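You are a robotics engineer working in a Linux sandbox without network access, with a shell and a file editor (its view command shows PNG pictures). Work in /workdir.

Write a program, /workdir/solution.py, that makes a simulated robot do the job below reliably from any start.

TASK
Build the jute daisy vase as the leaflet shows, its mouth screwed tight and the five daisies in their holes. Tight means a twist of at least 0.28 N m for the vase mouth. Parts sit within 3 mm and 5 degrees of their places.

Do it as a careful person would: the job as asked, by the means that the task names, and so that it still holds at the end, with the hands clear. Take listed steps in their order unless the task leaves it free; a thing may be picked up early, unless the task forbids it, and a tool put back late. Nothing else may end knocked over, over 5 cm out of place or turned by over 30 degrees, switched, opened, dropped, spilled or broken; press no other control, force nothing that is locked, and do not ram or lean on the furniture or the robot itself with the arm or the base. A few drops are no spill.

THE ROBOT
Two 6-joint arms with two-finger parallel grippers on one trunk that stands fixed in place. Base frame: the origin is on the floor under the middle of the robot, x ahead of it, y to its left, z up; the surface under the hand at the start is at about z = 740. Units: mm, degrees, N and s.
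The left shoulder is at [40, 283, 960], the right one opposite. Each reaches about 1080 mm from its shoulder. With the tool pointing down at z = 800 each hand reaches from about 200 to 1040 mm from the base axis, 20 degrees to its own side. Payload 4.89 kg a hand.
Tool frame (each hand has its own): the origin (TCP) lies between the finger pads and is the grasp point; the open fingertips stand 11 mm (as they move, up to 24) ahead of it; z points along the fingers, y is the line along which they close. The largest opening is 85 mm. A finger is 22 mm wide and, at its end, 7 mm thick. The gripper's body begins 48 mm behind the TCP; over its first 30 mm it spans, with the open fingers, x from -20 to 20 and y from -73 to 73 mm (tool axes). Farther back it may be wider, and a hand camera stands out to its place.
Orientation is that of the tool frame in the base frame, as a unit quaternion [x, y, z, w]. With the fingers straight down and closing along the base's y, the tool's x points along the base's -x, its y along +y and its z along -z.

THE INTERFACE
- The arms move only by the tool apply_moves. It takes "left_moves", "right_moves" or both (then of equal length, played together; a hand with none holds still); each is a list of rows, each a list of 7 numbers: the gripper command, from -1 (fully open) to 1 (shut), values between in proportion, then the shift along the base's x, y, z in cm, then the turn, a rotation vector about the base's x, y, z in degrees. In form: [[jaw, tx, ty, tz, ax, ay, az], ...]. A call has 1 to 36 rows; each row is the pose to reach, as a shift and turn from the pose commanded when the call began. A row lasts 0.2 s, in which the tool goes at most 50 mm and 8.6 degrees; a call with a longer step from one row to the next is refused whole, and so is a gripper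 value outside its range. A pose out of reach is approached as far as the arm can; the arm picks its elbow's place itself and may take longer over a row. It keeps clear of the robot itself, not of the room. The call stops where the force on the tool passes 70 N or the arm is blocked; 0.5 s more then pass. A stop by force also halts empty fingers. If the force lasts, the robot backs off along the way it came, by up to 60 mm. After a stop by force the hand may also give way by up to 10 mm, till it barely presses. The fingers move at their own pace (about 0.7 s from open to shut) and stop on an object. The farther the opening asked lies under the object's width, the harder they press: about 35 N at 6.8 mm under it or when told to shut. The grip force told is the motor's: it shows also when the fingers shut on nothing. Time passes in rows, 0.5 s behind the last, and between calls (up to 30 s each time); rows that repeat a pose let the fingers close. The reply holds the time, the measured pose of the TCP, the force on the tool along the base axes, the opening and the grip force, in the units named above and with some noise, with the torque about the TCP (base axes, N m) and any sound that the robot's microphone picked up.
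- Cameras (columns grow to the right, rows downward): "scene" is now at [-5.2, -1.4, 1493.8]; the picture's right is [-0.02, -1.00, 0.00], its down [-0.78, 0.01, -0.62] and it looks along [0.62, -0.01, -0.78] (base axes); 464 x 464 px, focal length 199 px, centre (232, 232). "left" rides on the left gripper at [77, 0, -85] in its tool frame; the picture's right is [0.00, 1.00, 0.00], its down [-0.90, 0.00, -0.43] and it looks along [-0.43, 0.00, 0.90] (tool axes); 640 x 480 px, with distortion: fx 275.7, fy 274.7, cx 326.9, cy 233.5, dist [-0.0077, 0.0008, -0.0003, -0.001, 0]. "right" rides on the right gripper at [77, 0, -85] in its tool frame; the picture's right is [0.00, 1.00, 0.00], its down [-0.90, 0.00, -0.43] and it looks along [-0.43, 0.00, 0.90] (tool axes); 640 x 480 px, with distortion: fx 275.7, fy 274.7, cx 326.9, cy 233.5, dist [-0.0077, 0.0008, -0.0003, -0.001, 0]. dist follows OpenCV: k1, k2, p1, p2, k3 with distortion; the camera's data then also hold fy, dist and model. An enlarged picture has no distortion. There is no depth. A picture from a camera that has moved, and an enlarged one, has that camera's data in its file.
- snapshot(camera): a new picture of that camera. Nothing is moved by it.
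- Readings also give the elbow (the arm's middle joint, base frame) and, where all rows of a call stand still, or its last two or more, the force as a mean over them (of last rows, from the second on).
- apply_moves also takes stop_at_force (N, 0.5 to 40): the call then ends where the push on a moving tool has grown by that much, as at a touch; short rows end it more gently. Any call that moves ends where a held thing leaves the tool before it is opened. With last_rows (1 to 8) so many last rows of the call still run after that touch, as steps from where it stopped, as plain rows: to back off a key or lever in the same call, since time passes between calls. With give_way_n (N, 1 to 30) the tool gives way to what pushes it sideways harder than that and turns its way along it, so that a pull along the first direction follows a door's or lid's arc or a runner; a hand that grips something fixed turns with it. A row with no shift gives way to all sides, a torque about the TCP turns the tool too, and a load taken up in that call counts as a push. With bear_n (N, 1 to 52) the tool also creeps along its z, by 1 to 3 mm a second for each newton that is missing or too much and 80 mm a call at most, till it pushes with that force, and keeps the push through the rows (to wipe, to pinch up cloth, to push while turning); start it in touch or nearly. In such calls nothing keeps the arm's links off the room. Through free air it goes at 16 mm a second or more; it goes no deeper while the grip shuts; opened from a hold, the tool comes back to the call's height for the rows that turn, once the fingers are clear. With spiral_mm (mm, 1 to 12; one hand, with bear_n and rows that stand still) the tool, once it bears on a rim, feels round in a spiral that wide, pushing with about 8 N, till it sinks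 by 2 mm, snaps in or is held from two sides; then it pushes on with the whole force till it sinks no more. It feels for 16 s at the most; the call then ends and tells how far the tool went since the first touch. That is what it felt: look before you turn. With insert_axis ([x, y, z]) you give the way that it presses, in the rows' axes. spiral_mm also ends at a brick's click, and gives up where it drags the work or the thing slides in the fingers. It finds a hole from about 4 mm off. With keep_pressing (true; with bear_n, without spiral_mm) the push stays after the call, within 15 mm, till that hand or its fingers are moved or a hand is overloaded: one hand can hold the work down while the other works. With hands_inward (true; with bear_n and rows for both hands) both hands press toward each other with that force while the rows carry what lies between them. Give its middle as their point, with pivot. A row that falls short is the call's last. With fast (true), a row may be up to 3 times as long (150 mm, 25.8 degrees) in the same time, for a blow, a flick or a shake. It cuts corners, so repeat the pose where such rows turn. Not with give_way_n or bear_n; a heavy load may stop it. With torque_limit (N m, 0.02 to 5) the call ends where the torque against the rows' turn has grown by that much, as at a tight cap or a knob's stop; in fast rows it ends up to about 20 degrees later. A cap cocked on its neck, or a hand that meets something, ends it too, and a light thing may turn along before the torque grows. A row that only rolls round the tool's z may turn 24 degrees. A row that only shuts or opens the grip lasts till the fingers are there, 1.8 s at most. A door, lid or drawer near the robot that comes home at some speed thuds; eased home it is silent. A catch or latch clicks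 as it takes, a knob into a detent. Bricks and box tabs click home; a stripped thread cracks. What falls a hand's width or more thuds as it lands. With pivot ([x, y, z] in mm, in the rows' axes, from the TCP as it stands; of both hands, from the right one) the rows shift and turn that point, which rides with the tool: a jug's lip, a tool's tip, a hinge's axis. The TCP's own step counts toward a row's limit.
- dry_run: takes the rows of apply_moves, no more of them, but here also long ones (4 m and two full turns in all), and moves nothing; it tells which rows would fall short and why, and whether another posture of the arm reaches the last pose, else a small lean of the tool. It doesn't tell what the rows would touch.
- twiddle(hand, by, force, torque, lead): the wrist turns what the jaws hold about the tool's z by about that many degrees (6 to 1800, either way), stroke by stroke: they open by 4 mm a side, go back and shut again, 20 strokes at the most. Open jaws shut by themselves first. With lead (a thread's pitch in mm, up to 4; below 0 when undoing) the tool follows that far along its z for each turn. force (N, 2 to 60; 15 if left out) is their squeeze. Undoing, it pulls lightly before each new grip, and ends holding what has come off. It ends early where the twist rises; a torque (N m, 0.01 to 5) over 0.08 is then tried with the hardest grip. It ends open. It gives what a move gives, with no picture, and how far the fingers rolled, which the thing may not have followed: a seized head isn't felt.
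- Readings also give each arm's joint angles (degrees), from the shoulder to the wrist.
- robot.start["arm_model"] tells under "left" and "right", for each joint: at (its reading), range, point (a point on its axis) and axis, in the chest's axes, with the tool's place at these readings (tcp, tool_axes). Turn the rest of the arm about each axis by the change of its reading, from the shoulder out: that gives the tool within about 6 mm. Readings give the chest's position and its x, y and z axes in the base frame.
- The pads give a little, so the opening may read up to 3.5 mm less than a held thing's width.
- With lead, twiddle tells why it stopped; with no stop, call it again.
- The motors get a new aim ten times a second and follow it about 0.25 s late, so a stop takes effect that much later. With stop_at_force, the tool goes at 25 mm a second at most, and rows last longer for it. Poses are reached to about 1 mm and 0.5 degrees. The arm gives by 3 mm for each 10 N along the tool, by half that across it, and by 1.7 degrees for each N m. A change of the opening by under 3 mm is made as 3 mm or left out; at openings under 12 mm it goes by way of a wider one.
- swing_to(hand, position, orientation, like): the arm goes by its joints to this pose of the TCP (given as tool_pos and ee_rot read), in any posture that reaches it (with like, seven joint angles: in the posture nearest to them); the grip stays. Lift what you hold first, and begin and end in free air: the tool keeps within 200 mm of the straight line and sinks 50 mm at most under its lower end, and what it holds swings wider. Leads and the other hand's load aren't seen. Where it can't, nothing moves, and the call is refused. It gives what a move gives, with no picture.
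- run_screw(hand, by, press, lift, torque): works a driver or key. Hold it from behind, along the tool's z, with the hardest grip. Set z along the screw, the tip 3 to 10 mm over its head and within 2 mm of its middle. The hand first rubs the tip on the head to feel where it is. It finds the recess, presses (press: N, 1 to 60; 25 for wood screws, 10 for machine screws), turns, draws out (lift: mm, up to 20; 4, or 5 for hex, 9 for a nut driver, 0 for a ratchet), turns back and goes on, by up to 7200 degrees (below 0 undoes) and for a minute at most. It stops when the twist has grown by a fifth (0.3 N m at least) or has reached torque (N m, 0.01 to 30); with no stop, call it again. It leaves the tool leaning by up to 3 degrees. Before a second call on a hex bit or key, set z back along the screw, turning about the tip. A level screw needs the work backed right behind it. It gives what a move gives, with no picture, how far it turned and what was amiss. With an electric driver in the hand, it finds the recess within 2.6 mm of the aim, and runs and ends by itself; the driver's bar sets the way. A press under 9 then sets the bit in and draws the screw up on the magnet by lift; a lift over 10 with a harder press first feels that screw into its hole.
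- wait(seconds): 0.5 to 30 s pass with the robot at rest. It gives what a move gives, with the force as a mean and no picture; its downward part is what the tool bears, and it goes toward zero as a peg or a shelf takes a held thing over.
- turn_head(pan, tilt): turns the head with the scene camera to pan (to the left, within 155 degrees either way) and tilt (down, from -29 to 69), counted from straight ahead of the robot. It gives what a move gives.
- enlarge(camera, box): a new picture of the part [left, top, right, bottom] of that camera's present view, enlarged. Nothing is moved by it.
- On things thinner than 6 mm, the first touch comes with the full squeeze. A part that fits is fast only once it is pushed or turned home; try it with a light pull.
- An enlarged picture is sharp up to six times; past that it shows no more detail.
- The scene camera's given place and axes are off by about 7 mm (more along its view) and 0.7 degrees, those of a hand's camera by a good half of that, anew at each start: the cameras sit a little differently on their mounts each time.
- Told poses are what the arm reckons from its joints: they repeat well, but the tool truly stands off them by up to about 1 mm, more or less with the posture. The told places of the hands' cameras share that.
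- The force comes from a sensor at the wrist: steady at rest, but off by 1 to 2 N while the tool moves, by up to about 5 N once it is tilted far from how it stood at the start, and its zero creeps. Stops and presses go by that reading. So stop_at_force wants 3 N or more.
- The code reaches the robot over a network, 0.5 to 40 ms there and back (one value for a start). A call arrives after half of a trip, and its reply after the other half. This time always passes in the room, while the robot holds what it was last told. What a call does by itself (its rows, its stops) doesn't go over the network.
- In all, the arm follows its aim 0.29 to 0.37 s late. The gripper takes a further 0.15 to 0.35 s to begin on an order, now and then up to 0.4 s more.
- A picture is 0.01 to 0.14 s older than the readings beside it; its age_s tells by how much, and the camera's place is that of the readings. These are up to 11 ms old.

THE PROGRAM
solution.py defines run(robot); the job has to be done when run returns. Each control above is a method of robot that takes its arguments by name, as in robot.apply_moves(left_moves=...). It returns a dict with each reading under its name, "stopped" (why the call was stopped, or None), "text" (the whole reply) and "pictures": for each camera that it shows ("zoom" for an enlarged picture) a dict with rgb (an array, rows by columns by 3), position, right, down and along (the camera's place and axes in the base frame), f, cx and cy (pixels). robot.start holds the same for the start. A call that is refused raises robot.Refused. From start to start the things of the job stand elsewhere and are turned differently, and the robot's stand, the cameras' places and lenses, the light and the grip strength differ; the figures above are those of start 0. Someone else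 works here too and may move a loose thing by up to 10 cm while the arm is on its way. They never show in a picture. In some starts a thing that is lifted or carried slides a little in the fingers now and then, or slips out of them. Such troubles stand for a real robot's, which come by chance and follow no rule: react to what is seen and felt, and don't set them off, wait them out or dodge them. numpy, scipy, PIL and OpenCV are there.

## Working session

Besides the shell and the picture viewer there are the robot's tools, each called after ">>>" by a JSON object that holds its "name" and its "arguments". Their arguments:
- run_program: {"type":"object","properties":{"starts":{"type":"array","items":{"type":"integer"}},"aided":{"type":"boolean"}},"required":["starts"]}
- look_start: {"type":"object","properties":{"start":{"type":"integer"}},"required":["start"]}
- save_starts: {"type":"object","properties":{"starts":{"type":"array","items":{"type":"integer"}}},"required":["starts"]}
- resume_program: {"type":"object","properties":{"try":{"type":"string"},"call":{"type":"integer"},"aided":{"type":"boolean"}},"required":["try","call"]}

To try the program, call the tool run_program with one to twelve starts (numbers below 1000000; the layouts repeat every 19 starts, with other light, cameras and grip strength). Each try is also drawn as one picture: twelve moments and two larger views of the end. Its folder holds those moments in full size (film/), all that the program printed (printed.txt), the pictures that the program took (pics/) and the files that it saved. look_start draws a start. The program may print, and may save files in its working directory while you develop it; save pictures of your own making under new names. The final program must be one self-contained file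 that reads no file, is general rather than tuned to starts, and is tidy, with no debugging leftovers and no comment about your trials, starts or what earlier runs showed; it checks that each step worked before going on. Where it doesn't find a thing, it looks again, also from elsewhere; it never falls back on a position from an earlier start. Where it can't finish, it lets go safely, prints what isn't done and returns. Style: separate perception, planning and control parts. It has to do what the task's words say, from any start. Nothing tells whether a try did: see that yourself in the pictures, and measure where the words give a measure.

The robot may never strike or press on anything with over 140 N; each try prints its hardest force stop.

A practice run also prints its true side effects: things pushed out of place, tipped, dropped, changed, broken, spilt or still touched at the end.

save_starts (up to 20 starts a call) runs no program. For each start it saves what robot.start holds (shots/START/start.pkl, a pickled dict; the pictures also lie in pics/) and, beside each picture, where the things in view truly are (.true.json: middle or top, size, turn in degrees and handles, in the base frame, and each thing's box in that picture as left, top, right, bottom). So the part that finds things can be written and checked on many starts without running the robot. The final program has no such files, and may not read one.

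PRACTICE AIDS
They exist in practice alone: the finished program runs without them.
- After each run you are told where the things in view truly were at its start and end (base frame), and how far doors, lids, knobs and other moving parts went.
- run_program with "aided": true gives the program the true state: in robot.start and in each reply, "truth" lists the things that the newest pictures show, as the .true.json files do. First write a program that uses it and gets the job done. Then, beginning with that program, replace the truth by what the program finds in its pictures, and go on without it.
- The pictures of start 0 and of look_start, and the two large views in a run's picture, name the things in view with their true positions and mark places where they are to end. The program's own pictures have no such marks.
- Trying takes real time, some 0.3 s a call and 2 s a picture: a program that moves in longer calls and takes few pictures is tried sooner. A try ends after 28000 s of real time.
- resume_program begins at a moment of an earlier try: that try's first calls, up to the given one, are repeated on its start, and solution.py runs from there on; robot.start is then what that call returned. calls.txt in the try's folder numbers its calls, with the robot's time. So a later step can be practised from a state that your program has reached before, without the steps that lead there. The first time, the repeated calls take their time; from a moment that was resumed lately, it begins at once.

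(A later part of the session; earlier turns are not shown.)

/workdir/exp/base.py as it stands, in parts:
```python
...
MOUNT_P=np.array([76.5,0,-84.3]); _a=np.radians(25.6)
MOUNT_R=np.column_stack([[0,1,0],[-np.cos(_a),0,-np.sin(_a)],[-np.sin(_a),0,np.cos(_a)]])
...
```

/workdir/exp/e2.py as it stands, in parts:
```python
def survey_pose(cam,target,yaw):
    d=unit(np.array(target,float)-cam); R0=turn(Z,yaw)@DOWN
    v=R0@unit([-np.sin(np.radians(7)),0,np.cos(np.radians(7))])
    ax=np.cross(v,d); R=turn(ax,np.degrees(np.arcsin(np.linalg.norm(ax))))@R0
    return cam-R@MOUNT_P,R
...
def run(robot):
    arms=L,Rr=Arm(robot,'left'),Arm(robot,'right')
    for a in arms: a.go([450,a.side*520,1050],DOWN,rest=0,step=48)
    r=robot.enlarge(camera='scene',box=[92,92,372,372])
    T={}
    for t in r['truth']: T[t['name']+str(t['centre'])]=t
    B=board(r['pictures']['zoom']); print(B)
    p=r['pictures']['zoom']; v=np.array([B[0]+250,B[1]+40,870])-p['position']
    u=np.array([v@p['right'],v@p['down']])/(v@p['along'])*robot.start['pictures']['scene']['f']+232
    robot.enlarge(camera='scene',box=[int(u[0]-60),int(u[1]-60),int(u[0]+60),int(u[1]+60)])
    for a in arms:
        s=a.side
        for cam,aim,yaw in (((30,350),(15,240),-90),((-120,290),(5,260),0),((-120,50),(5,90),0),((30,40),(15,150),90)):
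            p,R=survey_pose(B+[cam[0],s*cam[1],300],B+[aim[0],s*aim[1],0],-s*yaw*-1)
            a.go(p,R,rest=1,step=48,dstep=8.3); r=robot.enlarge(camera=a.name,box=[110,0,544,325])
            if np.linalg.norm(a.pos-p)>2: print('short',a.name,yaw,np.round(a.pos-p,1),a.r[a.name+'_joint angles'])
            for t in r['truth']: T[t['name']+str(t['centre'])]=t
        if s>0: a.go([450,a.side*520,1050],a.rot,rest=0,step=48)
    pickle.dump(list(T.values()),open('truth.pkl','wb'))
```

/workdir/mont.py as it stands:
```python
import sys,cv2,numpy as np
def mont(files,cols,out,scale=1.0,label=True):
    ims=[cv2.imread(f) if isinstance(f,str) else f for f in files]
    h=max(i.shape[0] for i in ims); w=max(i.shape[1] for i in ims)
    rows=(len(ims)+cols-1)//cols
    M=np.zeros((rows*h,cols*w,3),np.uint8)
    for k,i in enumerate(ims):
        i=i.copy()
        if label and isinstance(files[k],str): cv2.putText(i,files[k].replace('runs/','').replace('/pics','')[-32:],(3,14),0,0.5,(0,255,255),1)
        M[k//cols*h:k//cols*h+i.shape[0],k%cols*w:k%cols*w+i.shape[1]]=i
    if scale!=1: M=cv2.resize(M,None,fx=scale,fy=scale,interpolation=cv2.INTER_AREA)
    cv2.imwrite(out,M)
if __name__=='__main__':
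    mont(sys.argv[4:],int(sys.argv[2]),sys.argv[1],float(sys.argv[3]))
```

View /workdir/m1.png

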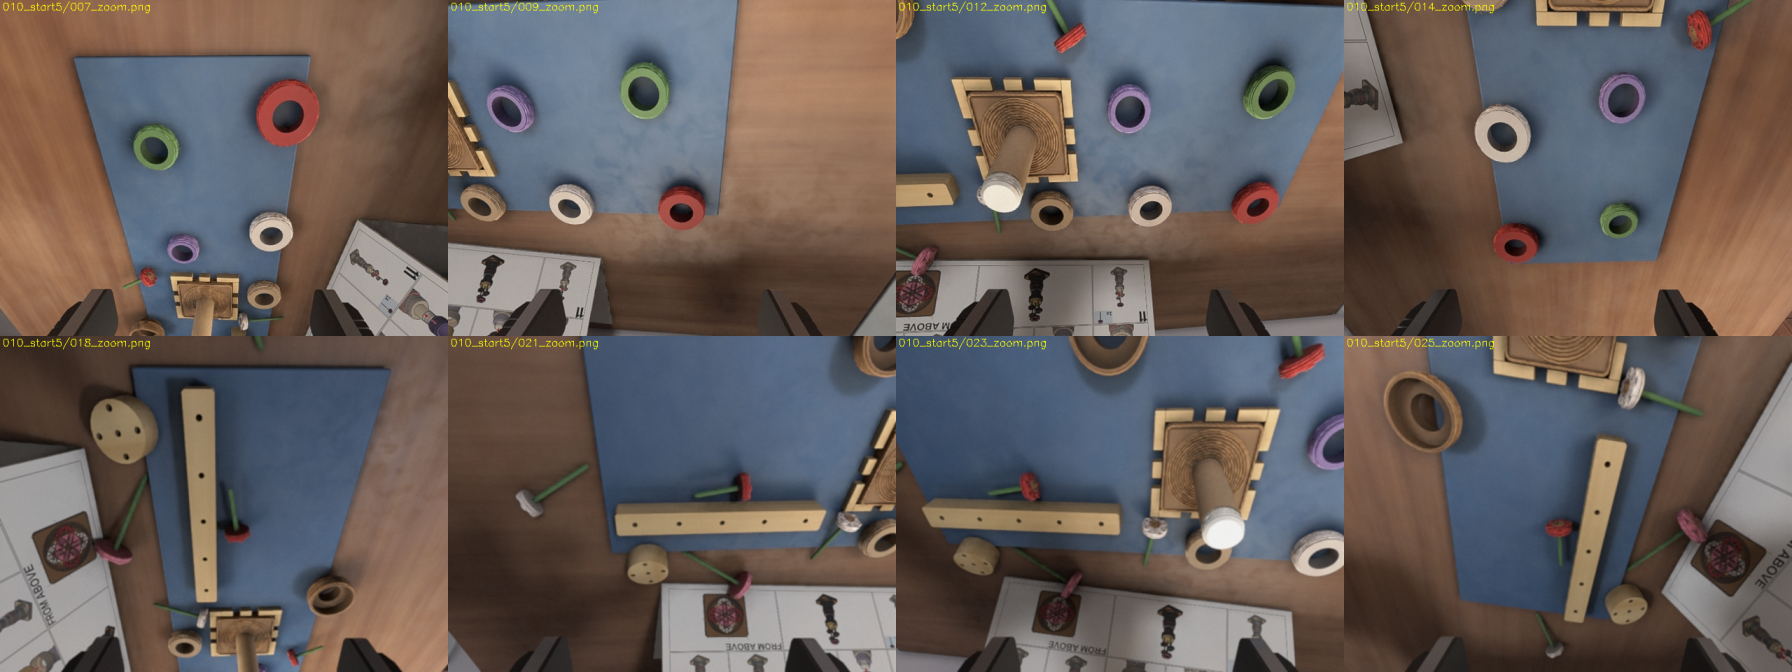

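```bash
cd /workdir; cat > /tmp/cov.py <<'E'
exec(open('exp/base.py').read()); exec(open('exp/e2.py').read())
def cover(views,h,box):
    gx,gy=np.meshgrid(np.arange(-200,181,40),np.arange(0,521,40),indexing='ij'); P=np.dstack([gx,gy,gx*0+10])
    n=0
    for s in (1,-1):
      for cam,aim,yaw in views:
        p,R=survey_pose(np.array([cam[0],s*cam[1],h]),np.array([aim[0],s*aim[1],0]),s*yaw)
        v=(P-(p+R@MOUNT_P))@(R@MOUNT_R); u=v[...,:2]/v[...,2:]*275+[327,233.5]
        ok=(u[...,0]>box[0])&(u[...,0]<box[2])&(u[...,1]>box[1])&(u[...,1]<box[3])&((u[...,1]<270)|((abs(u[...,0]-327)<80)&(u[...,1]<400)))
        n=n+ok
    print(n)
cover((((30,350),(15,240),-90),((-120,290),(5,260),0),((-120,50),(5,90),0),((30,40),(15,150),90)),300,[110,0,544,325])
cover((((10,400),(0,300),-90),((-130,310),(-25,290),0),((-130,70),(-25,100),0),((10,90),(0,170),90)),320,[70,0,582,384])
E
python3 /tmp/cov.py
```

```text
[[0 1 1 2 2 2 2 2 1 0 0 0 0 0]
 [0 2 2 2 2 2 2 2 2 1 0 0 0 0]
 [0 2 4 2 2 2 3 2 2 0 1 1 1 0]
 [4 5 6 4 4 4 4 4 3 2 2 2 1 0]
 [4 6 6 4 4 4 4 4 4 2 2 2 1 0]
 [4 6 6 5 4 4 4 4 4 2 2 2 2 0]
 [6 6 6 5 4 4 4 4 4 3 2 2 2 0]
 [6 6 6 5 5 4 4 4 4 3 2 2 2 1]
 [6 7 6 5 5 4 4 4 4 3 3 2 2 1]
 [4 5 6 5 5 5 4 4 4 2 2 2 1 1]]
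[[0 0 1 2 2 2 2 2 2 1 1 0 0 0]
 [0 0 1 3 3 3 3 2 2 1 1 0 0 0]
 [4 4 6 6 5 5 5 4 4 3 3 2 2 1]
 [4 5 6 6 5 5 5 4 4 4 3 2 2 2]
 [6 5 6 6 6 5 5 4 4 4 4 2 2 2]
 [6 5 6 6 6 5 5 4 4 4 4 2 2 2]
 [6 6 6 6 6 6 5 4 4 4 4 3 2 2]
 [6 6 6 6 6 6 5 4 4 4 4 3 2 2]
 [6 6 7 6 6 6 6 4 4 3 4 3 3 2]
 [4 4 5 5 5 5 5 4 4 3 3 2 2 2]]
```

```bash
cd /workdir; sed -i 's/(((30,350),(15,240),-90),((-120,290),(5,260),0),((-120,50),(5,90),0),((30,40),(15,150),90))/(((10,400),(0,300),-90),((-130,310),(-25,290),0),((-130,70),(-25,100),0),((10,90),(0,170),90))/; s/s\*cam\[1\],300/s*cam[1],320/; s/box=\[110,0,544,325\]/box=[70,0,582,384]/' exp/e2.py; cat exp/base.py exp/e2.py > solution.py
```

```text
(no output)
```

>>> {"name": "run_program", "arguments": {"starts": [0,1,2,3,4,5,6,7,8,12,14,15], "aided": true}}

```text
start 0: the program ran to its end; ended at 30 s after 21 calls; force stops 0; side effects: none; picture: runs/011_start0/film.png
truly, at the start (base frame, mm): green wound ring middle [570.0, 66.0, 758.0], turned -9.0 degrees; cream wound ring middle [702.0, 185.0, 758.0], turned 89.0 degrees; red wound ring middle [595.0, 287.0, 758.0], turned -134.0 degrees; beige wound ring middle [769.0, 263.0, 758.0], turned -133.0 degrees; purple wound ring middle [750.0, 343.0, 758.0], turned -89.0 degrees; five-hole stem block middle [570.0, -192.0, 762.0], turned -164.0 degrees; short twine daisy middle [743.0, -329.0, 749.0], turned 133.0 degrees; short twine daisy middle [771.0, 28.0, 764.0], turned -154.0 degrees; middling twine daisy middle [764.0, -63.0, 788.0], turned -104.0 degrees; middling twine daisy middle [697.0, -205.0, 758.0], turned 3.0 degrees; tall twine daisy middle [729.0, -146.0, 803.0], turned -90.0 degrees; vase mouth middle [579.0, -42.0, 764.0], turned 10.0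 degrees; vase foot middle [675.0, 55.0, 812.0], turned -90.0 degrees; project board middle [675.0, 55.0, 756.0], turned -90.0 degrees; light switch rocker middle [1085.0, -470.0, 1193.0], turned to 7.0 degrees (shut -7.0, open 7.0)
truly, at the end (base frame, mm): green wound ring middle [570.0, 66.0, 758.0], turned -9.0 degrees; cream wound ring middle [702.0, 185.0, 758.0], turned 89.0 degrees; red wound ring middle [595.0, 287.0, 758.0], turned -134.0 degrees; beige wound ring middle [769.0, 263.0, 758.0], turned -133.0 degrees; purple wound ring middle [750.0, 343.0, 758.0], turned -89.0 degrees; five-hole stem block middle [570.0, -192.0, 762.0], turned -164.0 degrees; short twine daisy middle [743.0, -329.0, 749.0], turned 133.0 degrees; short twine daisy middle [771.0, 28.0, 764.0], turned -154.0 degrees; middling twine daisy middle [764.0, -63.0, 788.0], turned -104.0 degrees; middling twine daisy middle [697.0, -205.0, 758.0], turned 3.0 degrees; tall twine daisy middle [729.0, -146.0, 803.0], turned -90.0 degrees; vase mouth middle [579.0, -42.0, 764.0], turned 10.0 degrees; vase foot middle [675.0, 55.0, 812.0], turned -90.0 degrees; project board middle [675.0, 55.0, 756.0], turned -90.0 degrees; vase leaflet middle [942.0, 172.0, 873.0], turned -94.0 degrees
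truly, parts that move: light switch rocker turns from -7 (shut) to 7 (open) degrees: 7 at the start, 7 to 7 on the way, 7 at the end
[665.  35. 750.]

start 1: the program ran to its end; ended at 32 s after 21 calls; force stops 0; side effects: none; picture: runs/011_start1/film.png
truly, at the start (base frame, mm): green wound ring middle [641.0, 265.0, 758.0], turned 101.0 degrees; cream wound ring middle [813.0, 134.0, 758.0], turned -165.0 degrees; red wound ring middle [783.0, 366.0, 758.0], turned -129.0 degrees; beige wound ring middle [765.0, 255.0, 758.0], turned -90.0 degrees; purple wound ring middle [742.0, 448.0, 749.0], turned -175.0 degrees; five-hole stem block middle [667.0, -188.0, 762.0], turned -23.0 degrees; short twine daisy middle [636.0, 28.0, 764.0], turned -21.0 degrees; short twine daisy middle [743.0, -91.0, 764.0], turned 175.0 degrees; middling twine daisy middle [843.0, 201.0, 753.0], turned 161.0 degrees; middling twine daisy middle [791.0, -330.0, 749.0], turned 178.0 degrees; tall twine daisy middle [868.0, -72.0, 757.0], turned -132.0 degrees; vase mouth middle [675.0, -60.0, 764.0], turned -90.0 degrees; vase foot middle [725.0, 55.0, 812.0], turned -90.0 degrees; project board middle [725.0, 55.0, 756.0], turned -90.0 degrees
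truly, at the end (base frame, mm): green wound ring middle [641.0, 265.0, 758.0], turned 101.0 degrees; cream wound ring middle [813.0, 134.0, 758.0], turned -165.0 degrees; red wound ring middle [783.0, 366.0, 758.0], turned -129.0 degrees; beige wound ring middle [765.0, 255.0, 758.0], turned -90.0 degrees; purple wound ring middle [742.0, 448.0, 749.0], turned -175.0 degrees; five-hole stem block middle [667.0, -188.0, 762.0], turned -23.0 degrees; short twine daisy middle [636.0, 28.0, 764.0], turned -21.0 degrees; short twine daisy middle [743.0, -91.0, 764.0], turned 175.0 degrees; middling twine daisy middle [843.0, 201.0, 753.0], turned 161.0 degrees; middling twine daisy middle [791.0, -330.0, 749.0], turned 178.0 degrees; tall twine daisy middle [868.0, -72.0, 757.0], turned -132.0 degrees; vase mouth middle [675.0, -60.0, 764.0], turned -90.0 degrees; vase foot middle [725.0, 55.0, 812.0], turned -90.0 degrees; project board middle [725.0, 55.0, 756.0], turned -90.0 degrees; vase leaflet middle [1011.0, 99.0, 873.0], turned -88.0 degrees
[716.  74. 750.]

start 2: the program ran to its end; ended at 31 s after 21 calls; force stops 0; side effects: none; picture: runs/011_start2/film.png
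truly, at the start (base frame, mm): green wound ring middle [674.0, 236.0, 758.0], turned -16.0 degrees; cream wound ring middle [875.0, 95.0, 758.0], turned 83.0 degrees; red wound ring middle [747.0, 358.0, 758.0], turned -23.0 degrees; beige wound ring middle [775.0, 245.0, 758.0], turned -170.0 degrees; purple wound ring middle [725.0, 165.0, 758.0], turned -90.0 degrees; five-hole stem block middle [675.0, 88.0, 762.0], turned 49.0 degrees; short twine daisy middle [732.0, -45.0, 764.0], turned 26.0 degrees; short twine daisy middle [860.0, 172.0, 764.0], turned 151.0 degrees; middling twine daisy middle [770.0, -122.0, 758.0], turned -169.0 degrees; middling twine daisy middle [863.0, -312.0, 753.0], turned 166.0 degrees; tall twine daisy middle [921.0, -127.0, 752.0], turned -36.0 degrees; vase mouth middle [794.0, -285.0, 761.0], turned -2.0 degrees; vase foot middle [775.0, 55.0, 812.0], turned -90.0 degrees; project board middle [775.0, 55.0, 756.0], turned -90.0 degrees
truly, at the end (base frame, mm): green wound ring middle [674.0, 236.0, 758.0], turned -16.0 degrees; cream wound ring middle [875.0, 95.0, 758.0], turned 83.0 degrees; red wound ring middle [747.0, 358.0, 758.0], turned -23.0 degrees; beige wound ring middle [775.0, 245.0, 758.0], turned -170.0 degrees; purple wound ring middle [725.0, 165.0, 758.0], turned -90.0 degrees; five-hole stem block middle [675.0, 88.0, 762.0], turned 49.0 degrees; short twine daisy middle [732.0, -45.0, 764.0], turned 26.0 degrees; short twine daisy middle [860.0, 172.0, 764.0], turned 151.0 degrees; middling twine daisy middle [770.0, -122.0, 758.0], turned -169.0 degrees; middling twine daisy middle [863.0, -312.0, 753.0], turned 166.0 degrees; tall twine daisy middle [921.0, -127.0, 752.0], turned -36.0 degrees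; vase mouth middle [794.0, -285.0, 761.0], turned -2.0 degrees; vase foot middle [775.0, 55.0, 812.0], turned -90.0 degrees; project board middle [775.0, 55.0, 756.0], turned -90.0 degrees; vase leaflet middle [1066.0, 29.0, 873.0], turned -94.0 degrees
[782.  65. 750.]

start 3: the program ran to its end; ended at 29 s after 21 calls; force stops 0; side effects: none; picture: runs/011_start3/film.png
truly, at the start (base frame, mm): green wound ring middle [524.0, 130.0, 758.0], turned 74.0 degrees; cream wound ring middle [608.0, -154.0, 758.0], turned 27.0 degrees; red wound ring middle [633.0, 239.0, 758.0], turned -136.0 degrees; beige wound ring middle [665.0, 155.0, 758.0], turned -90.0 degrees; purple wound ring middle [718.0, 228.0, 758.0], turned 87.0 degrees; five-hole stem block middle [616.0, -281.0, 762.0], turned -68.0 degrees; short twine daisy middle [543.0, -238.0, 764.0], turned 95.0 degrees; short twine daisy middle [768.0, -18.0, 749.0], turned -85.0 degrees; middling twine daisy middle [767.0, -90.0, 779.0], turned -102.0 degrees; middling twine daisy middle [709.0, -398.0, 749.0], turned 72.0 degrees; tall twine daisy middle [729.0, -94.0, 761.0], turned -171.0 degrees; vase mouth middle [619.0, -433.0, 755.0], turned -71.0 degrees; vase foot middle [625.0, -45.0, 812.0], turned -90.0 degrees; project board middle [625.0, -45.0, 756.0], turned -90.0 degrees
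truly, at the end (base frame, mm): green wound ring middle [524.0, 130.0, 758.0], turned 74.0 degrees; cream wound ring middle [608.0, -154.0, 758.0], turned 27.0 degrees; red wound ring middle [633.0, 239.0, 758.0], turned -136.0 degrees; beige wound ring middle [665.0, 155.0, 758.0], turned -90.0 degrees; purple wound ring middle [718.0, 228.0, 758.0], turned 87.0 degrees; five-hole stem block middle [616.0, -281.0, 762.0], turned -68.0 degrees; short twine daisy middle [543.0, -238.0, 764.0], turned 95.0 degrees; short twine daisy middle [768.0, -18.0, 749.0], turned -85.0 degrees; middling twine daisy middle [767.0, -90.0, 779.0], turned -102.0 degrees; middling twine daisy middle [709.0, -398.0, 749.0], turned 72.0 degrees; tall twine daisy middle [729.0, -94.0, 761.0], turned -171.0 degrees; vase mouth middle [619.0, -433.0, 755.0], turned -71.0 degrees; vase foot middle [625.0, -45.0, 812.0], turned -90.0 degrees; project board middle [625.0, -45.0, 756.0], turned -90.0 degrees; vase leaflet middle [899.0, -63.0, 873.0], turned -95.0 degrees
[620. -43. 750.]

start 4: the program ran to its end; ended at 30 s after 21 calls; force stops 0; side effects: none; picture: runs/011_start4/film.png
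truly, at the start (base frame, mm): green wound ring middle [660.0, 381.0, 758.0], turned -33.0 degrees; cream wound ring middle [720.0, 201.0, 758.0], turned 122.0 degrees; red wound ring middle [547.0, 319.0, 758.0], turned -69.0 degrees; beige wound ring middle [665.0, 305.0, 758.0], turned -90.0 degrees; purple wound ring middle [538.0, 172.0, 758.0], turned -121.0 degrees; five-hole stem block middle [617.0, -251.0, 757.0], turned -102.0 degrees; short twine daisy middle [737.0, -193.0, 754.0], turned 127.0 degrees; short twine daisy middle [771.0, 221.0, 768.0], turned -101.0 degrees; middling twine daisy middle [759.0, 28.0, 753.0], turned -137.0 degrees; middling twine daisy middle [698.0, -280.0, 749.0], turned -85.0 degrees; tall twine daisy middle [623.0, -18.0, 761.0], turned 19.0 degrees; vase mouth middle [555.0, 1.0, 764.0], turned 115.0 degrees; vase foot middle [625.0, 105.0, 812.0], turned -90.0 degrees; project board middle [625.0, 105.0, 756.0], turned -90.0 degrees; vase leaflet middle [907.0, 67.0, 873.0], turned -95.0 degrees
truly, at the end (base frame, mm): green wound ring middle [660.0, 381.0, 758.0], turned -33.0 degrees; cream wound ring middle [720.0, 201.0, 758.0], turned 122.0 degrees; red wound ring middle [547.0, 319.0, 758.0], turned -69.0 degrees; beige wound ring middle [665.0, 305.0, 758.0], turned -90.0 degrees; purple wound ring middle [538.0, 172.0, 758.0], turned -121.0 degrees; five-hole stem block middle [617.0, -251.0, 757.0], turned -102.0 degrees; short twine daisy middle [737.0, -193.0, 754.0], turned 127.0 degrees; short twine daisy middle [771.0, 221.0, 768.0], turned -101.0 degrees; middling twine daisy middle [759.0, 28.0, 753.0], turned -137.0 degrees; middling twine daisy middle [698.0, -280.0, 749.0], turned -85.0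 degrees; tall twine daisy middle [623.0, -18.0, 761.0], turned 19.0 degrees; vase mouth middle [555.0, 1.0, 764.0], turned 115.0 degrees; vase foot middle [625.0, 105.0, 812.0], turned -90.0 degrees; project board middle [625.0, 105.0, 756.0], turned -90.0 degrees; vase leaflet middle [907.0, 67.0, 873.0], turned -95.0 degrees
[617. 116. 750.]

start 5: the program ran to its end; ended at 31 s after 21 calls; force stops 0; side effects: none; picture: runs/011_start5/film.png
truly, at the start (base frame, mm): green wound ring middle [734.0, 354.0, 758.0], turned -56.0 degrees; cream wound ring middle [866.0, 245.0, 758.0], turned 167.0 degrees; red wound ring middle [868.0, 388.0, 758.0], turned -5.0 degrees; purple wound ring middle [749.0, 212.0, 758.0], turned 171.0 degrees; five-hole stem block middle [897.0, -180.0, 759.0], turned 11.0 degrees; short twine daisy middle [671.0, 148.0, 764.0], turned 121.0 degrees; short twine daisy middle [797.0, -99.0, 764.0], turned -170.0 degrees; middling twine daisy middle [870.0, 54.0, 755.0], turned -99.0 degrees; middling twine daisy middle [796.0, -271.0, 749.0], turned 31.0 degrees; tall twine daisy middle [913.0, -92.0, 752.0], turned -38.0 degrees; vase mouth middle [666.0, 17.0, 764.0], turned 63.0 degrees
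truly, at the end (base frame, mm): green wound ring middle [734.0, 354.0, 758.0], turned -56.0 degrees; cream wound ring middle [866.0, 245.0, 758.0], turned 167.0 degrees; red wound ring middle [868.0, 388.0, 758.0], turned -5.0 degrees; purple wound ring middle [749.0, 212.0, 758.0], turned 171.0 degrees; five-hole stem block middle [897.0, -180.0, 759.0], turned 11.0 degrees; short twine daisy middle [671.0, 148.0, 764.0], turned 121.0 degrees; short twine daisy middle [797.0, -99.0, 764.0], turned -170.0 degrees; middling twine daisy middle [870.0, 54.0, 755.0], turned -99.0 degrees; middling twine daisy middle [796.0, -271.0, 749.0], turned 31.0 degrees; tall twine daisy middle [913.0, -92.0, 752.0], turned -38.0 degrees; vase mouth middle [666.0, 17.0, 764.0], turned 63.0 degrees; vase foot middle [775.0, 105.0, 812.0], turned -90.0 degrees; project board middle [775.0, 105.0, 756.0], turned -90.0 degrees; vase leaflet middle [1056.0, 41.0, 873.0], turned -94.0 degrees
[788. 113. 750.]

start 6: the program ran to its end; ended at 29 s after 21 calls; force stops 0; side effects: none; picture: runs/011_start6/film.png
truly, at the start (base frame, mm): green wound ring middle [750.0, 433.0, 758.0], turned 76.0 degrees; cream wound ring middle [710.0, 248.0, 758.0], turned 170.0 degrees; red wound ring middle [570.0, 224.0, 758.0], turned -81.0 degrees; beige wound ring middle [666.0, 338.0, 758.0], turned 12.0 degrees; purple wound ring middle [578.0, 305.0, 758.0], turned 88.0 degrees; five-hole stem block middle [603.0, -93.0, 762.0], turned -83.0 degrees; short twine daisy middle [691.0, -135.0, 764.0], turned -154.0 degrees; short twine daisy middle [693.0, 68.0, 764.0], turned -14.0 degrees; middling twine daisy middle [787.0, 60.0, 754.0], turned -152.0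 degrees; middling twine daisy middle [590.0, 100.0, 758.0], turned -166.0 degrees; tall twine daisy middle [786.0, 185.0, 757.0], turned -19.0 degrees; vase mouth middle [558.0, -15.0, 762.0], turned -90.0 degrees; vase foot middle [675.0, 155.0, 812.0], turned -90.0 degrees; project board middle [675.0, 155.0, 756.0], turned -90.0 degrees
truly, at the end (base frame, mm): green wound ring middle [750.0, 433.0, 758.0], turned 76.0 degrees; cream wound ring middle [710.0, 248.0, 758.0], turned 170.0 degrees; red wound ring middle [570.0, 224.0, 758.0], turned -81.0 degrees; beige wound ring middle [666.0, 338.0, 758.0], turned 12.0 degrees; purple wound ring middle [578.0, 305.0, 758.0], turned 88.0 degrees; five-hole stem block middle [603.0, -93.0, 762.0], turned -83.0 degrees; short twine daisy middle [691.0, -135.0, 764.0], turned -154.0 degrees; short twine daisy middle [693.0, 68.0, 764.0], turned -14.0 degrees; middling twine daisy middle [787.0, 60.0, 754.0], turned -152.0 degrees; middling twine daisy middle [590.0, 100.0, 758.0], turned -166.0 degrees; tall twine daisy middle [786.0, 185.0, 757.0], turned -19.0 degrees; vase mouth middle [558.0, -15.0, 762.0], turned -90.0 degrees; vase foot middle [675.0, 155.0, 812.0], turned -90.0 degrees; project board middle [675.0, 155.0, 756.0], turned -90.0 degrees; vase leaflet middle [955.0, 215.0, 873.0], turned -97.0 degrees
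[662. 158. 750.]

start 7: the program ran to its end; ended at 31 s after 21 calls; force stops 0; side effects: none; picture: runs/011_start7/film.png
truly, at the start (base frame, mm): green wound ring middle [678.0, 147.0, 758.0], turned 21.0 degrees; cream wound ring middle [756.0, 94.0, 758.0], turned -4.0 degrees; red wound ring middle [734.0, 319.0, 758.0], turned -132.0 degrees; beige wound ring middle [789.0, 184.0, 758.0], turned -172.0 degrees; purple wound ring middle [632.0, 64.0, 758.0], turned 2.0 degrees; five-hole stem block middle [641.0, -215.0, 762.0], turned 116.0 degrees; short twine daisy middle [837.0, -407.0, 768.0], turned -25.0 degrees; short twine daisy middle [825.0, 35.0, 755.0], turned -121.0 degrees; middling twine daisy middle [811.0, -95.0, 758.0], turned 162.0 degrees; middling twine daisy middle [845.0, -275.0, 753.0], turned 37.0 degrees; tall twine daisy middle [755.0, -212.0, 774.0], turned -107.0 degrees; vase mouth middle [642.0, -113.0, 764.0], turned -113.0 degrees; vase foot middle [725.0, 5.0, 812.0], turned -90.0 degrees; project board middle [725.0, 5.0, 756.0], turned -90.0 degrees
truly, at the end (base frame, mm): green wound ring middle [678.0, 147.0, 758.0], turned 21.0 degrees; cream wound ring middle [756.0, 94.0, 758.0], turned -4.0 degrees; red wound ring middle [734.0, 319.0, 758.0], turned -132.0 degrees; beige wound ring middle [789.0, 184.0, 758.0], turned -172.0 degrees; purple wound ring middle [632.0, 64.0, 758.0], turned 2.0 degrees; five-hole stem block middle [641.0, -215.0, 762.0], turned 116.0 degrees; short twine daisy middle [837.0, -407.0, 768.0], turned -25.0 degrees; short twine daisy middle [825.0, 35.0, 755.0], turned -121.0 degrees; middling twine daisy middle [811.0, -95.0, 758.0], turned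 162.0 degrees; middling twine daisy middle [845.0, -275.0, 753.0], turned 37.0 degrees; tall twine daisy middle [755.0, -212.0, 774.0], turned -107.0 degrees; vase mouth middle [642.0, -113.0, 764.0], turned -113.0 degrees; vase foot middle [725.0, 5.0, 812.0], turned -90.0 degrees; project board middle [725.0, 5.0, 756.0], turned -90.0 degrees; vase leaflet middle [998.0, 10.0, 873.0], turned -84.0 degrees
[731.   5. 750.]

start 8: the program ran to its end; ended at 30 s after 21 calls; force stops 0; side effects: none; picture: runs/011_start8/film.png
truly, at the start (base frame, mm): green wound ring middle [667.0, 287.0, 758.0], turned -69.0 degrees; cream wound ring middle [814.0, 211.0, 758.0], turned -135.0 degrees; red wound ring middle [786.0, 423.0, 758.0], turned 171.0 degrees; beige wound ring middle [866.0, 303.0, 758.0], turned -19.0 degrees; purple wound ring middle [736.0, 213.0, 758.0], turned -90.0 degrees; five-hole stem block middle [658.0, -141.0, 760.0], turned 164.0 degrees; short twine daisy middle [832.0, -308.0, 768.0], turned 30.0 degrees; short twine daisy middle [923.0, -29.0, 749.0], turned 153.0 degrees; middling twine daisy middle [784.0, -94.0, 758.0], turned 8.0 degrees; middling twine daisy middle [781.0, -211.0, 756.0], turned 154.0 degrees; tall twine daisy middle [886.0, 91.0, 757.0], turned -76.0 degrees; vase mouth middle [740.0, -2.0, 764.0], turned -63.0 degrees; vase foot middle [775.0, 105.0, 812.0], turned -90.0 degrees
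truly, at the end (base frame, mm): green wound ring middle [667.0, 287.0, 758.0], turned -69.0 degrees; cream wound ring middle [814.0, 211.0, 758.0], turned -135.0 degrees; red wound ring middle [786.0, 423.0, 758.0], turned 171.0 degrees; beige wound ring middle [866.0, 303.0, 758.0], turned -19.0 degrees; purple wound ring middle [736.0, 213.0, 758.0], turned -90.0 degrees; five-hole stem block middle [658.0, -141.0, 760.0], turned 164.0 degrees; short twine daisy middle [832.0, -308.0, 768.0], turned 30.0 degrees; short twine daisy middle [923.0, -29.0, 749.0], turned 153.0 degrees; middling twine daisy middle [784.0, -94.0, 758.0], turned 8.0 degrees; middling twine daisy middle [781.0, -211.0, 756.0], turned 154.0 degrees; tall twine daisy middle [886.0, 91.0, 757.0], turned -76.0 degrees; vase mouth middle [740.0, -2.0, 764.0], turned -63.0 degrees; vase foot middle [775.0, 105.0, 812.0], turned -90.0 degrees; project board middle [775.0, 105.0, 756.0], turned -90.0 degrees; vase leaflet middle [1034.0, 55.0, 873.0], turned -90.0 degrees
[773. 107. 750.]

start 12: the program ran to its end; ended at 31 s after 21 calls; force stops 0; side effects: none; picture: runs/011_start12/film.png
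truly, at the start (base frame, mm): green wound ring middle [639.0, 297.0, 758.0], turned -55.0 degrees; cream wound ring middle [728.0, 212.0, 758.0], turned 23.0 degrees; red wound ring middle [798.0, 358.0, 758.0], turned -48.0 degrees; beige wound ring middle [814.0, 248.0, 758.0], turned 14.0 degrees; purple wound ring middle [626.0, 112.0, 758.0], turned 114.0 degrees; five-hole stem block middle [606.0, -130.0, 760.0], turned 55.0 degrees; short twine daisy middle [724.0, -170.0, 764.0], turned -82.0 degrees; short twine daisy middle [757.0, 4.0, 764.0], turned -177.0 degrees; middling twine daisy middle [840.0, 55.0, 753.0], turned 44.0 degrees; middling twine daisy middle [836.0, -151.0, 753.0], turned 126.0 degrees; tall twine daisy middle [763.0, -74.0, 775.0], turned -79.0 degrees; vase mouth middle [746.0, -243.0, 760.0], turned -62.0 degrees; vase foot middle [725.0, 105.0, 812.0], turned -90.0 degrees; project board middle [725.0, 105.0, 756.0], turned -90.0 degrees; vase leaflet middle [974.0, 105.0, 873.0], turned -90.0 degrees
truly, at the end (base frame, mm): green wound ring middle [639.0, 297.0, 758.0], turned -55.0 degrees; cream wound ring middle [728.0, 212.0, 758.0], turned 23.0 degrees; red wound ring middle [798.0, 358.0, 758.0], turned -48.0 degrees; beige wound ring middle [814.0, 248.0, 758.0], turned 14.0 degrees; purple wound ring middle [626.0, 112.0, 758.0], turned 114.0 degrees; five-hole stem block middle [606.0, -130.0, 760.0], turned 55.0 degrees; short twine daisy middle [724.0, -170.0, 764.0], turned -82.0 degrees; short twine daisy middle [757.0, 4.0, 764.0], turned -177.0 degrees; middling twine daisy middle [840.0, 55.0, 753.0], turned 44.0 degrees; middling twine daisy middle [836.0, -151.0, 753.0], turned 126.0 degrees; tall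 twine daisy middle [763.0, -74.0, 775.0], turned -79.0 degrees; vase mouth middle [746.0, -243.0, 760.0], turned -62.0 degrees; vase foot middle [725.0, 105.0, 812.0], turned -90.0 degrees; project board middle [725.0, 105.0, 756.0], turned -90.0 degrees; vase leaflet middle [974.0, 105.0, 873.0], turned -90.0 degrees
[725. 113. 750.]

start 14: the program ran to its end; ended at 31 s after 21 calls; force stops 0; side effects: none; picture: runs/011_start14/film.png
truly, at the start (base frame, mm): green wound ring middle [681.0, 135.0, 758.0], turned -155.0 degrees; cream wound ring middle [819.0, 86.0, 758.0], turned -101.0 degrees; red wound ring middle [694.0, 255.0, 758.0], turned 145.0 degrees; beige wound ring middle [825.0, -16.0, 758.0], turned 8.0 degrees; purple wound ring middle [801.0, 258.0, 758.0], turned -23.0 degrees; five-hole stem block middle [629.0, -146.0, 762.0], turned -115.0 degrees; short twine daisy middle [725.0, -350.0, 763.0], turned -147.0 degrees; short twine daisy middle [779.0, -149.0, 780.0], turned -90.0 degrees; middling twine daisy middle [723.0, -140.0, 758.0], turned -39.0 degrees; middling twine daisy middle [830.0, -379.0, 753.0], turned -13.0 degrees; tall twine daisy middle [779.0, -245.0, 803.0], turned -90.0 degrees; vase mouth middle [635.0, -34.0, 764.0], turned -84.0 degrees; vase foot middle [725.0, -45.0, 812.0], turned -90.0 degrees
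truly, at the end (base frame, mm): green wound ring middle [681.0, 135.0, 758.0], turned -155.0 degrees; cream wound ring middle [819.0, 86.0, 758.0], turned -101.0 degrees; red wound ring middle [694.0, 255.0, 758.0], turned 145.0 degrees; beige wound ring middle [825.0, -16.0, 758.0], turned 8.0 degrees; purple wound ring middle [801.0, 258.0, 758.0], turned -23.0 degrees; five-hole stem block middle [629.0, -146.0, 762.0], turned -115.0 degrees; short twine daisy middle [725.0, -350.0, 763.0], turned -147.0 degrees; short twine daisy middle [779.0, -149.0, 780.0], turned -90.0 degrees; middling twine daisy middle [723.0, -140.0, 758.0], turned -39.0 degrees; middling twine daisy middle [830.0, -379.0, 753.0], turned -13.0 degrees; tall twine daisy middle [779.0, -245.0, 803.0], turned -90.0 degrees; vase mouth middle [635.0, -34.0, 764.0], turned -84.0 degrees; vase foot middle [725.0, -45.0, 812.0], turned -90.0 degrees; project board middle [725.0, -45.0, 756.0], turned -90.0 degrees; vase leaflet middle [998.0, -80.0, 873.0], turned -95.0 degrees
[731. -43. 750.]

start 15: the program ran to its end; ended at 29 s after 21 calls; force stops 0; side effects: none; picture: runs/011_start15/film.png
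truly, at the start (base frame, mm): green wound ring middle [616.0, 108.0, 758.0], turned 1.0 degrees; cream wound ring middle [824.0, 82.0, 758.0], turned 15.0 degrees; red wound ring middle [604.0, 293.0, 756.0], turned 91.0 degrees; beige wound ring middle [765.0, 255.0, 758.0], turned -90.0 degrees; purple wound ring middle [792.0, 326.0, 758.0], turned -124.0 degrees; five-hole stem block middle [661.0, -192.0, 762.0], turned 94.0 degrees; short twine daisy middle [706.0, -288.0, 753.0], turned -6.0 degrees; short twine daisy middle [780.0, -50.0, 779.0], turned -90.0 degrees; middling twine daisy middle [834.0, -60.0, 753.0], turned 136.0 degrees; middling twine daisy middle [783.0, -284.0, 753.0], turned -53.0 degrees; tall twine daisy middle [751.0, -157.0, 774.0], turned -116.0 degrees; vase mouth middle [682.0, -42.0, 764.0], turned 169.0 degrees; vase foot middle [725.0, 55.0, 812.0], turned -90.0 degrees; project board middle [725.0, 55.0, 756.0], turned -90.0 degrees
truly, at the end (base frame, mm): green wound ring middle [616.0, 108.0, 758.0], turned 1.0 degrees; cream wound ring middle [824.0, 82.0, 758.0], turned 15.0 degrees; red wound ring middle [604.0, 293.0, 756.0], turned 91.0 degrees; beige wound ring middle [765.0, 255.0, 758.0], turned -90.0 degrees; purple wound ring middle [792.0, 326.0, 758.0], turned -124.0 degrees; five-hole stem block middle [661.0, -192.0, 762.0], turned 94.0 degrees; short twine daisy middle [706.0, -288.0, 753.0], turned -6.0 degrees; short twine daisy middle [780.0, -50.0, 779.0], turned -90.0 degrees; middling twine daisy middle [834.0, -60.0, 753.0], turned 136.0 degrees; middling twine daisy middle [783.0, -284.0, 753.0], turned -53.0 degrees; tall twine daisy middle [751.0, -157.0, 774.0], turned -116.0 degrees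; vase mouth middle [682.0, -42.0, 764.0], turned 169.0 degrees; vase foot middle [725.0, 55.0, 812.0], turned -90.0 degrees; project board middle [725.0, 55.0, 756.0], turned -90.0 degrees; vase leaflet middle [999.0, 88.0, 873.0], turned -86.0 degrees
[719.  41. 750.]
```

```bash
cd /workdir; python3 mont.py m1.png 4 0.8 $(for d in runs/011_*; do ls $d/pics/*zoom.png | sed -n 2p; done)
```

```text
(no output)
```

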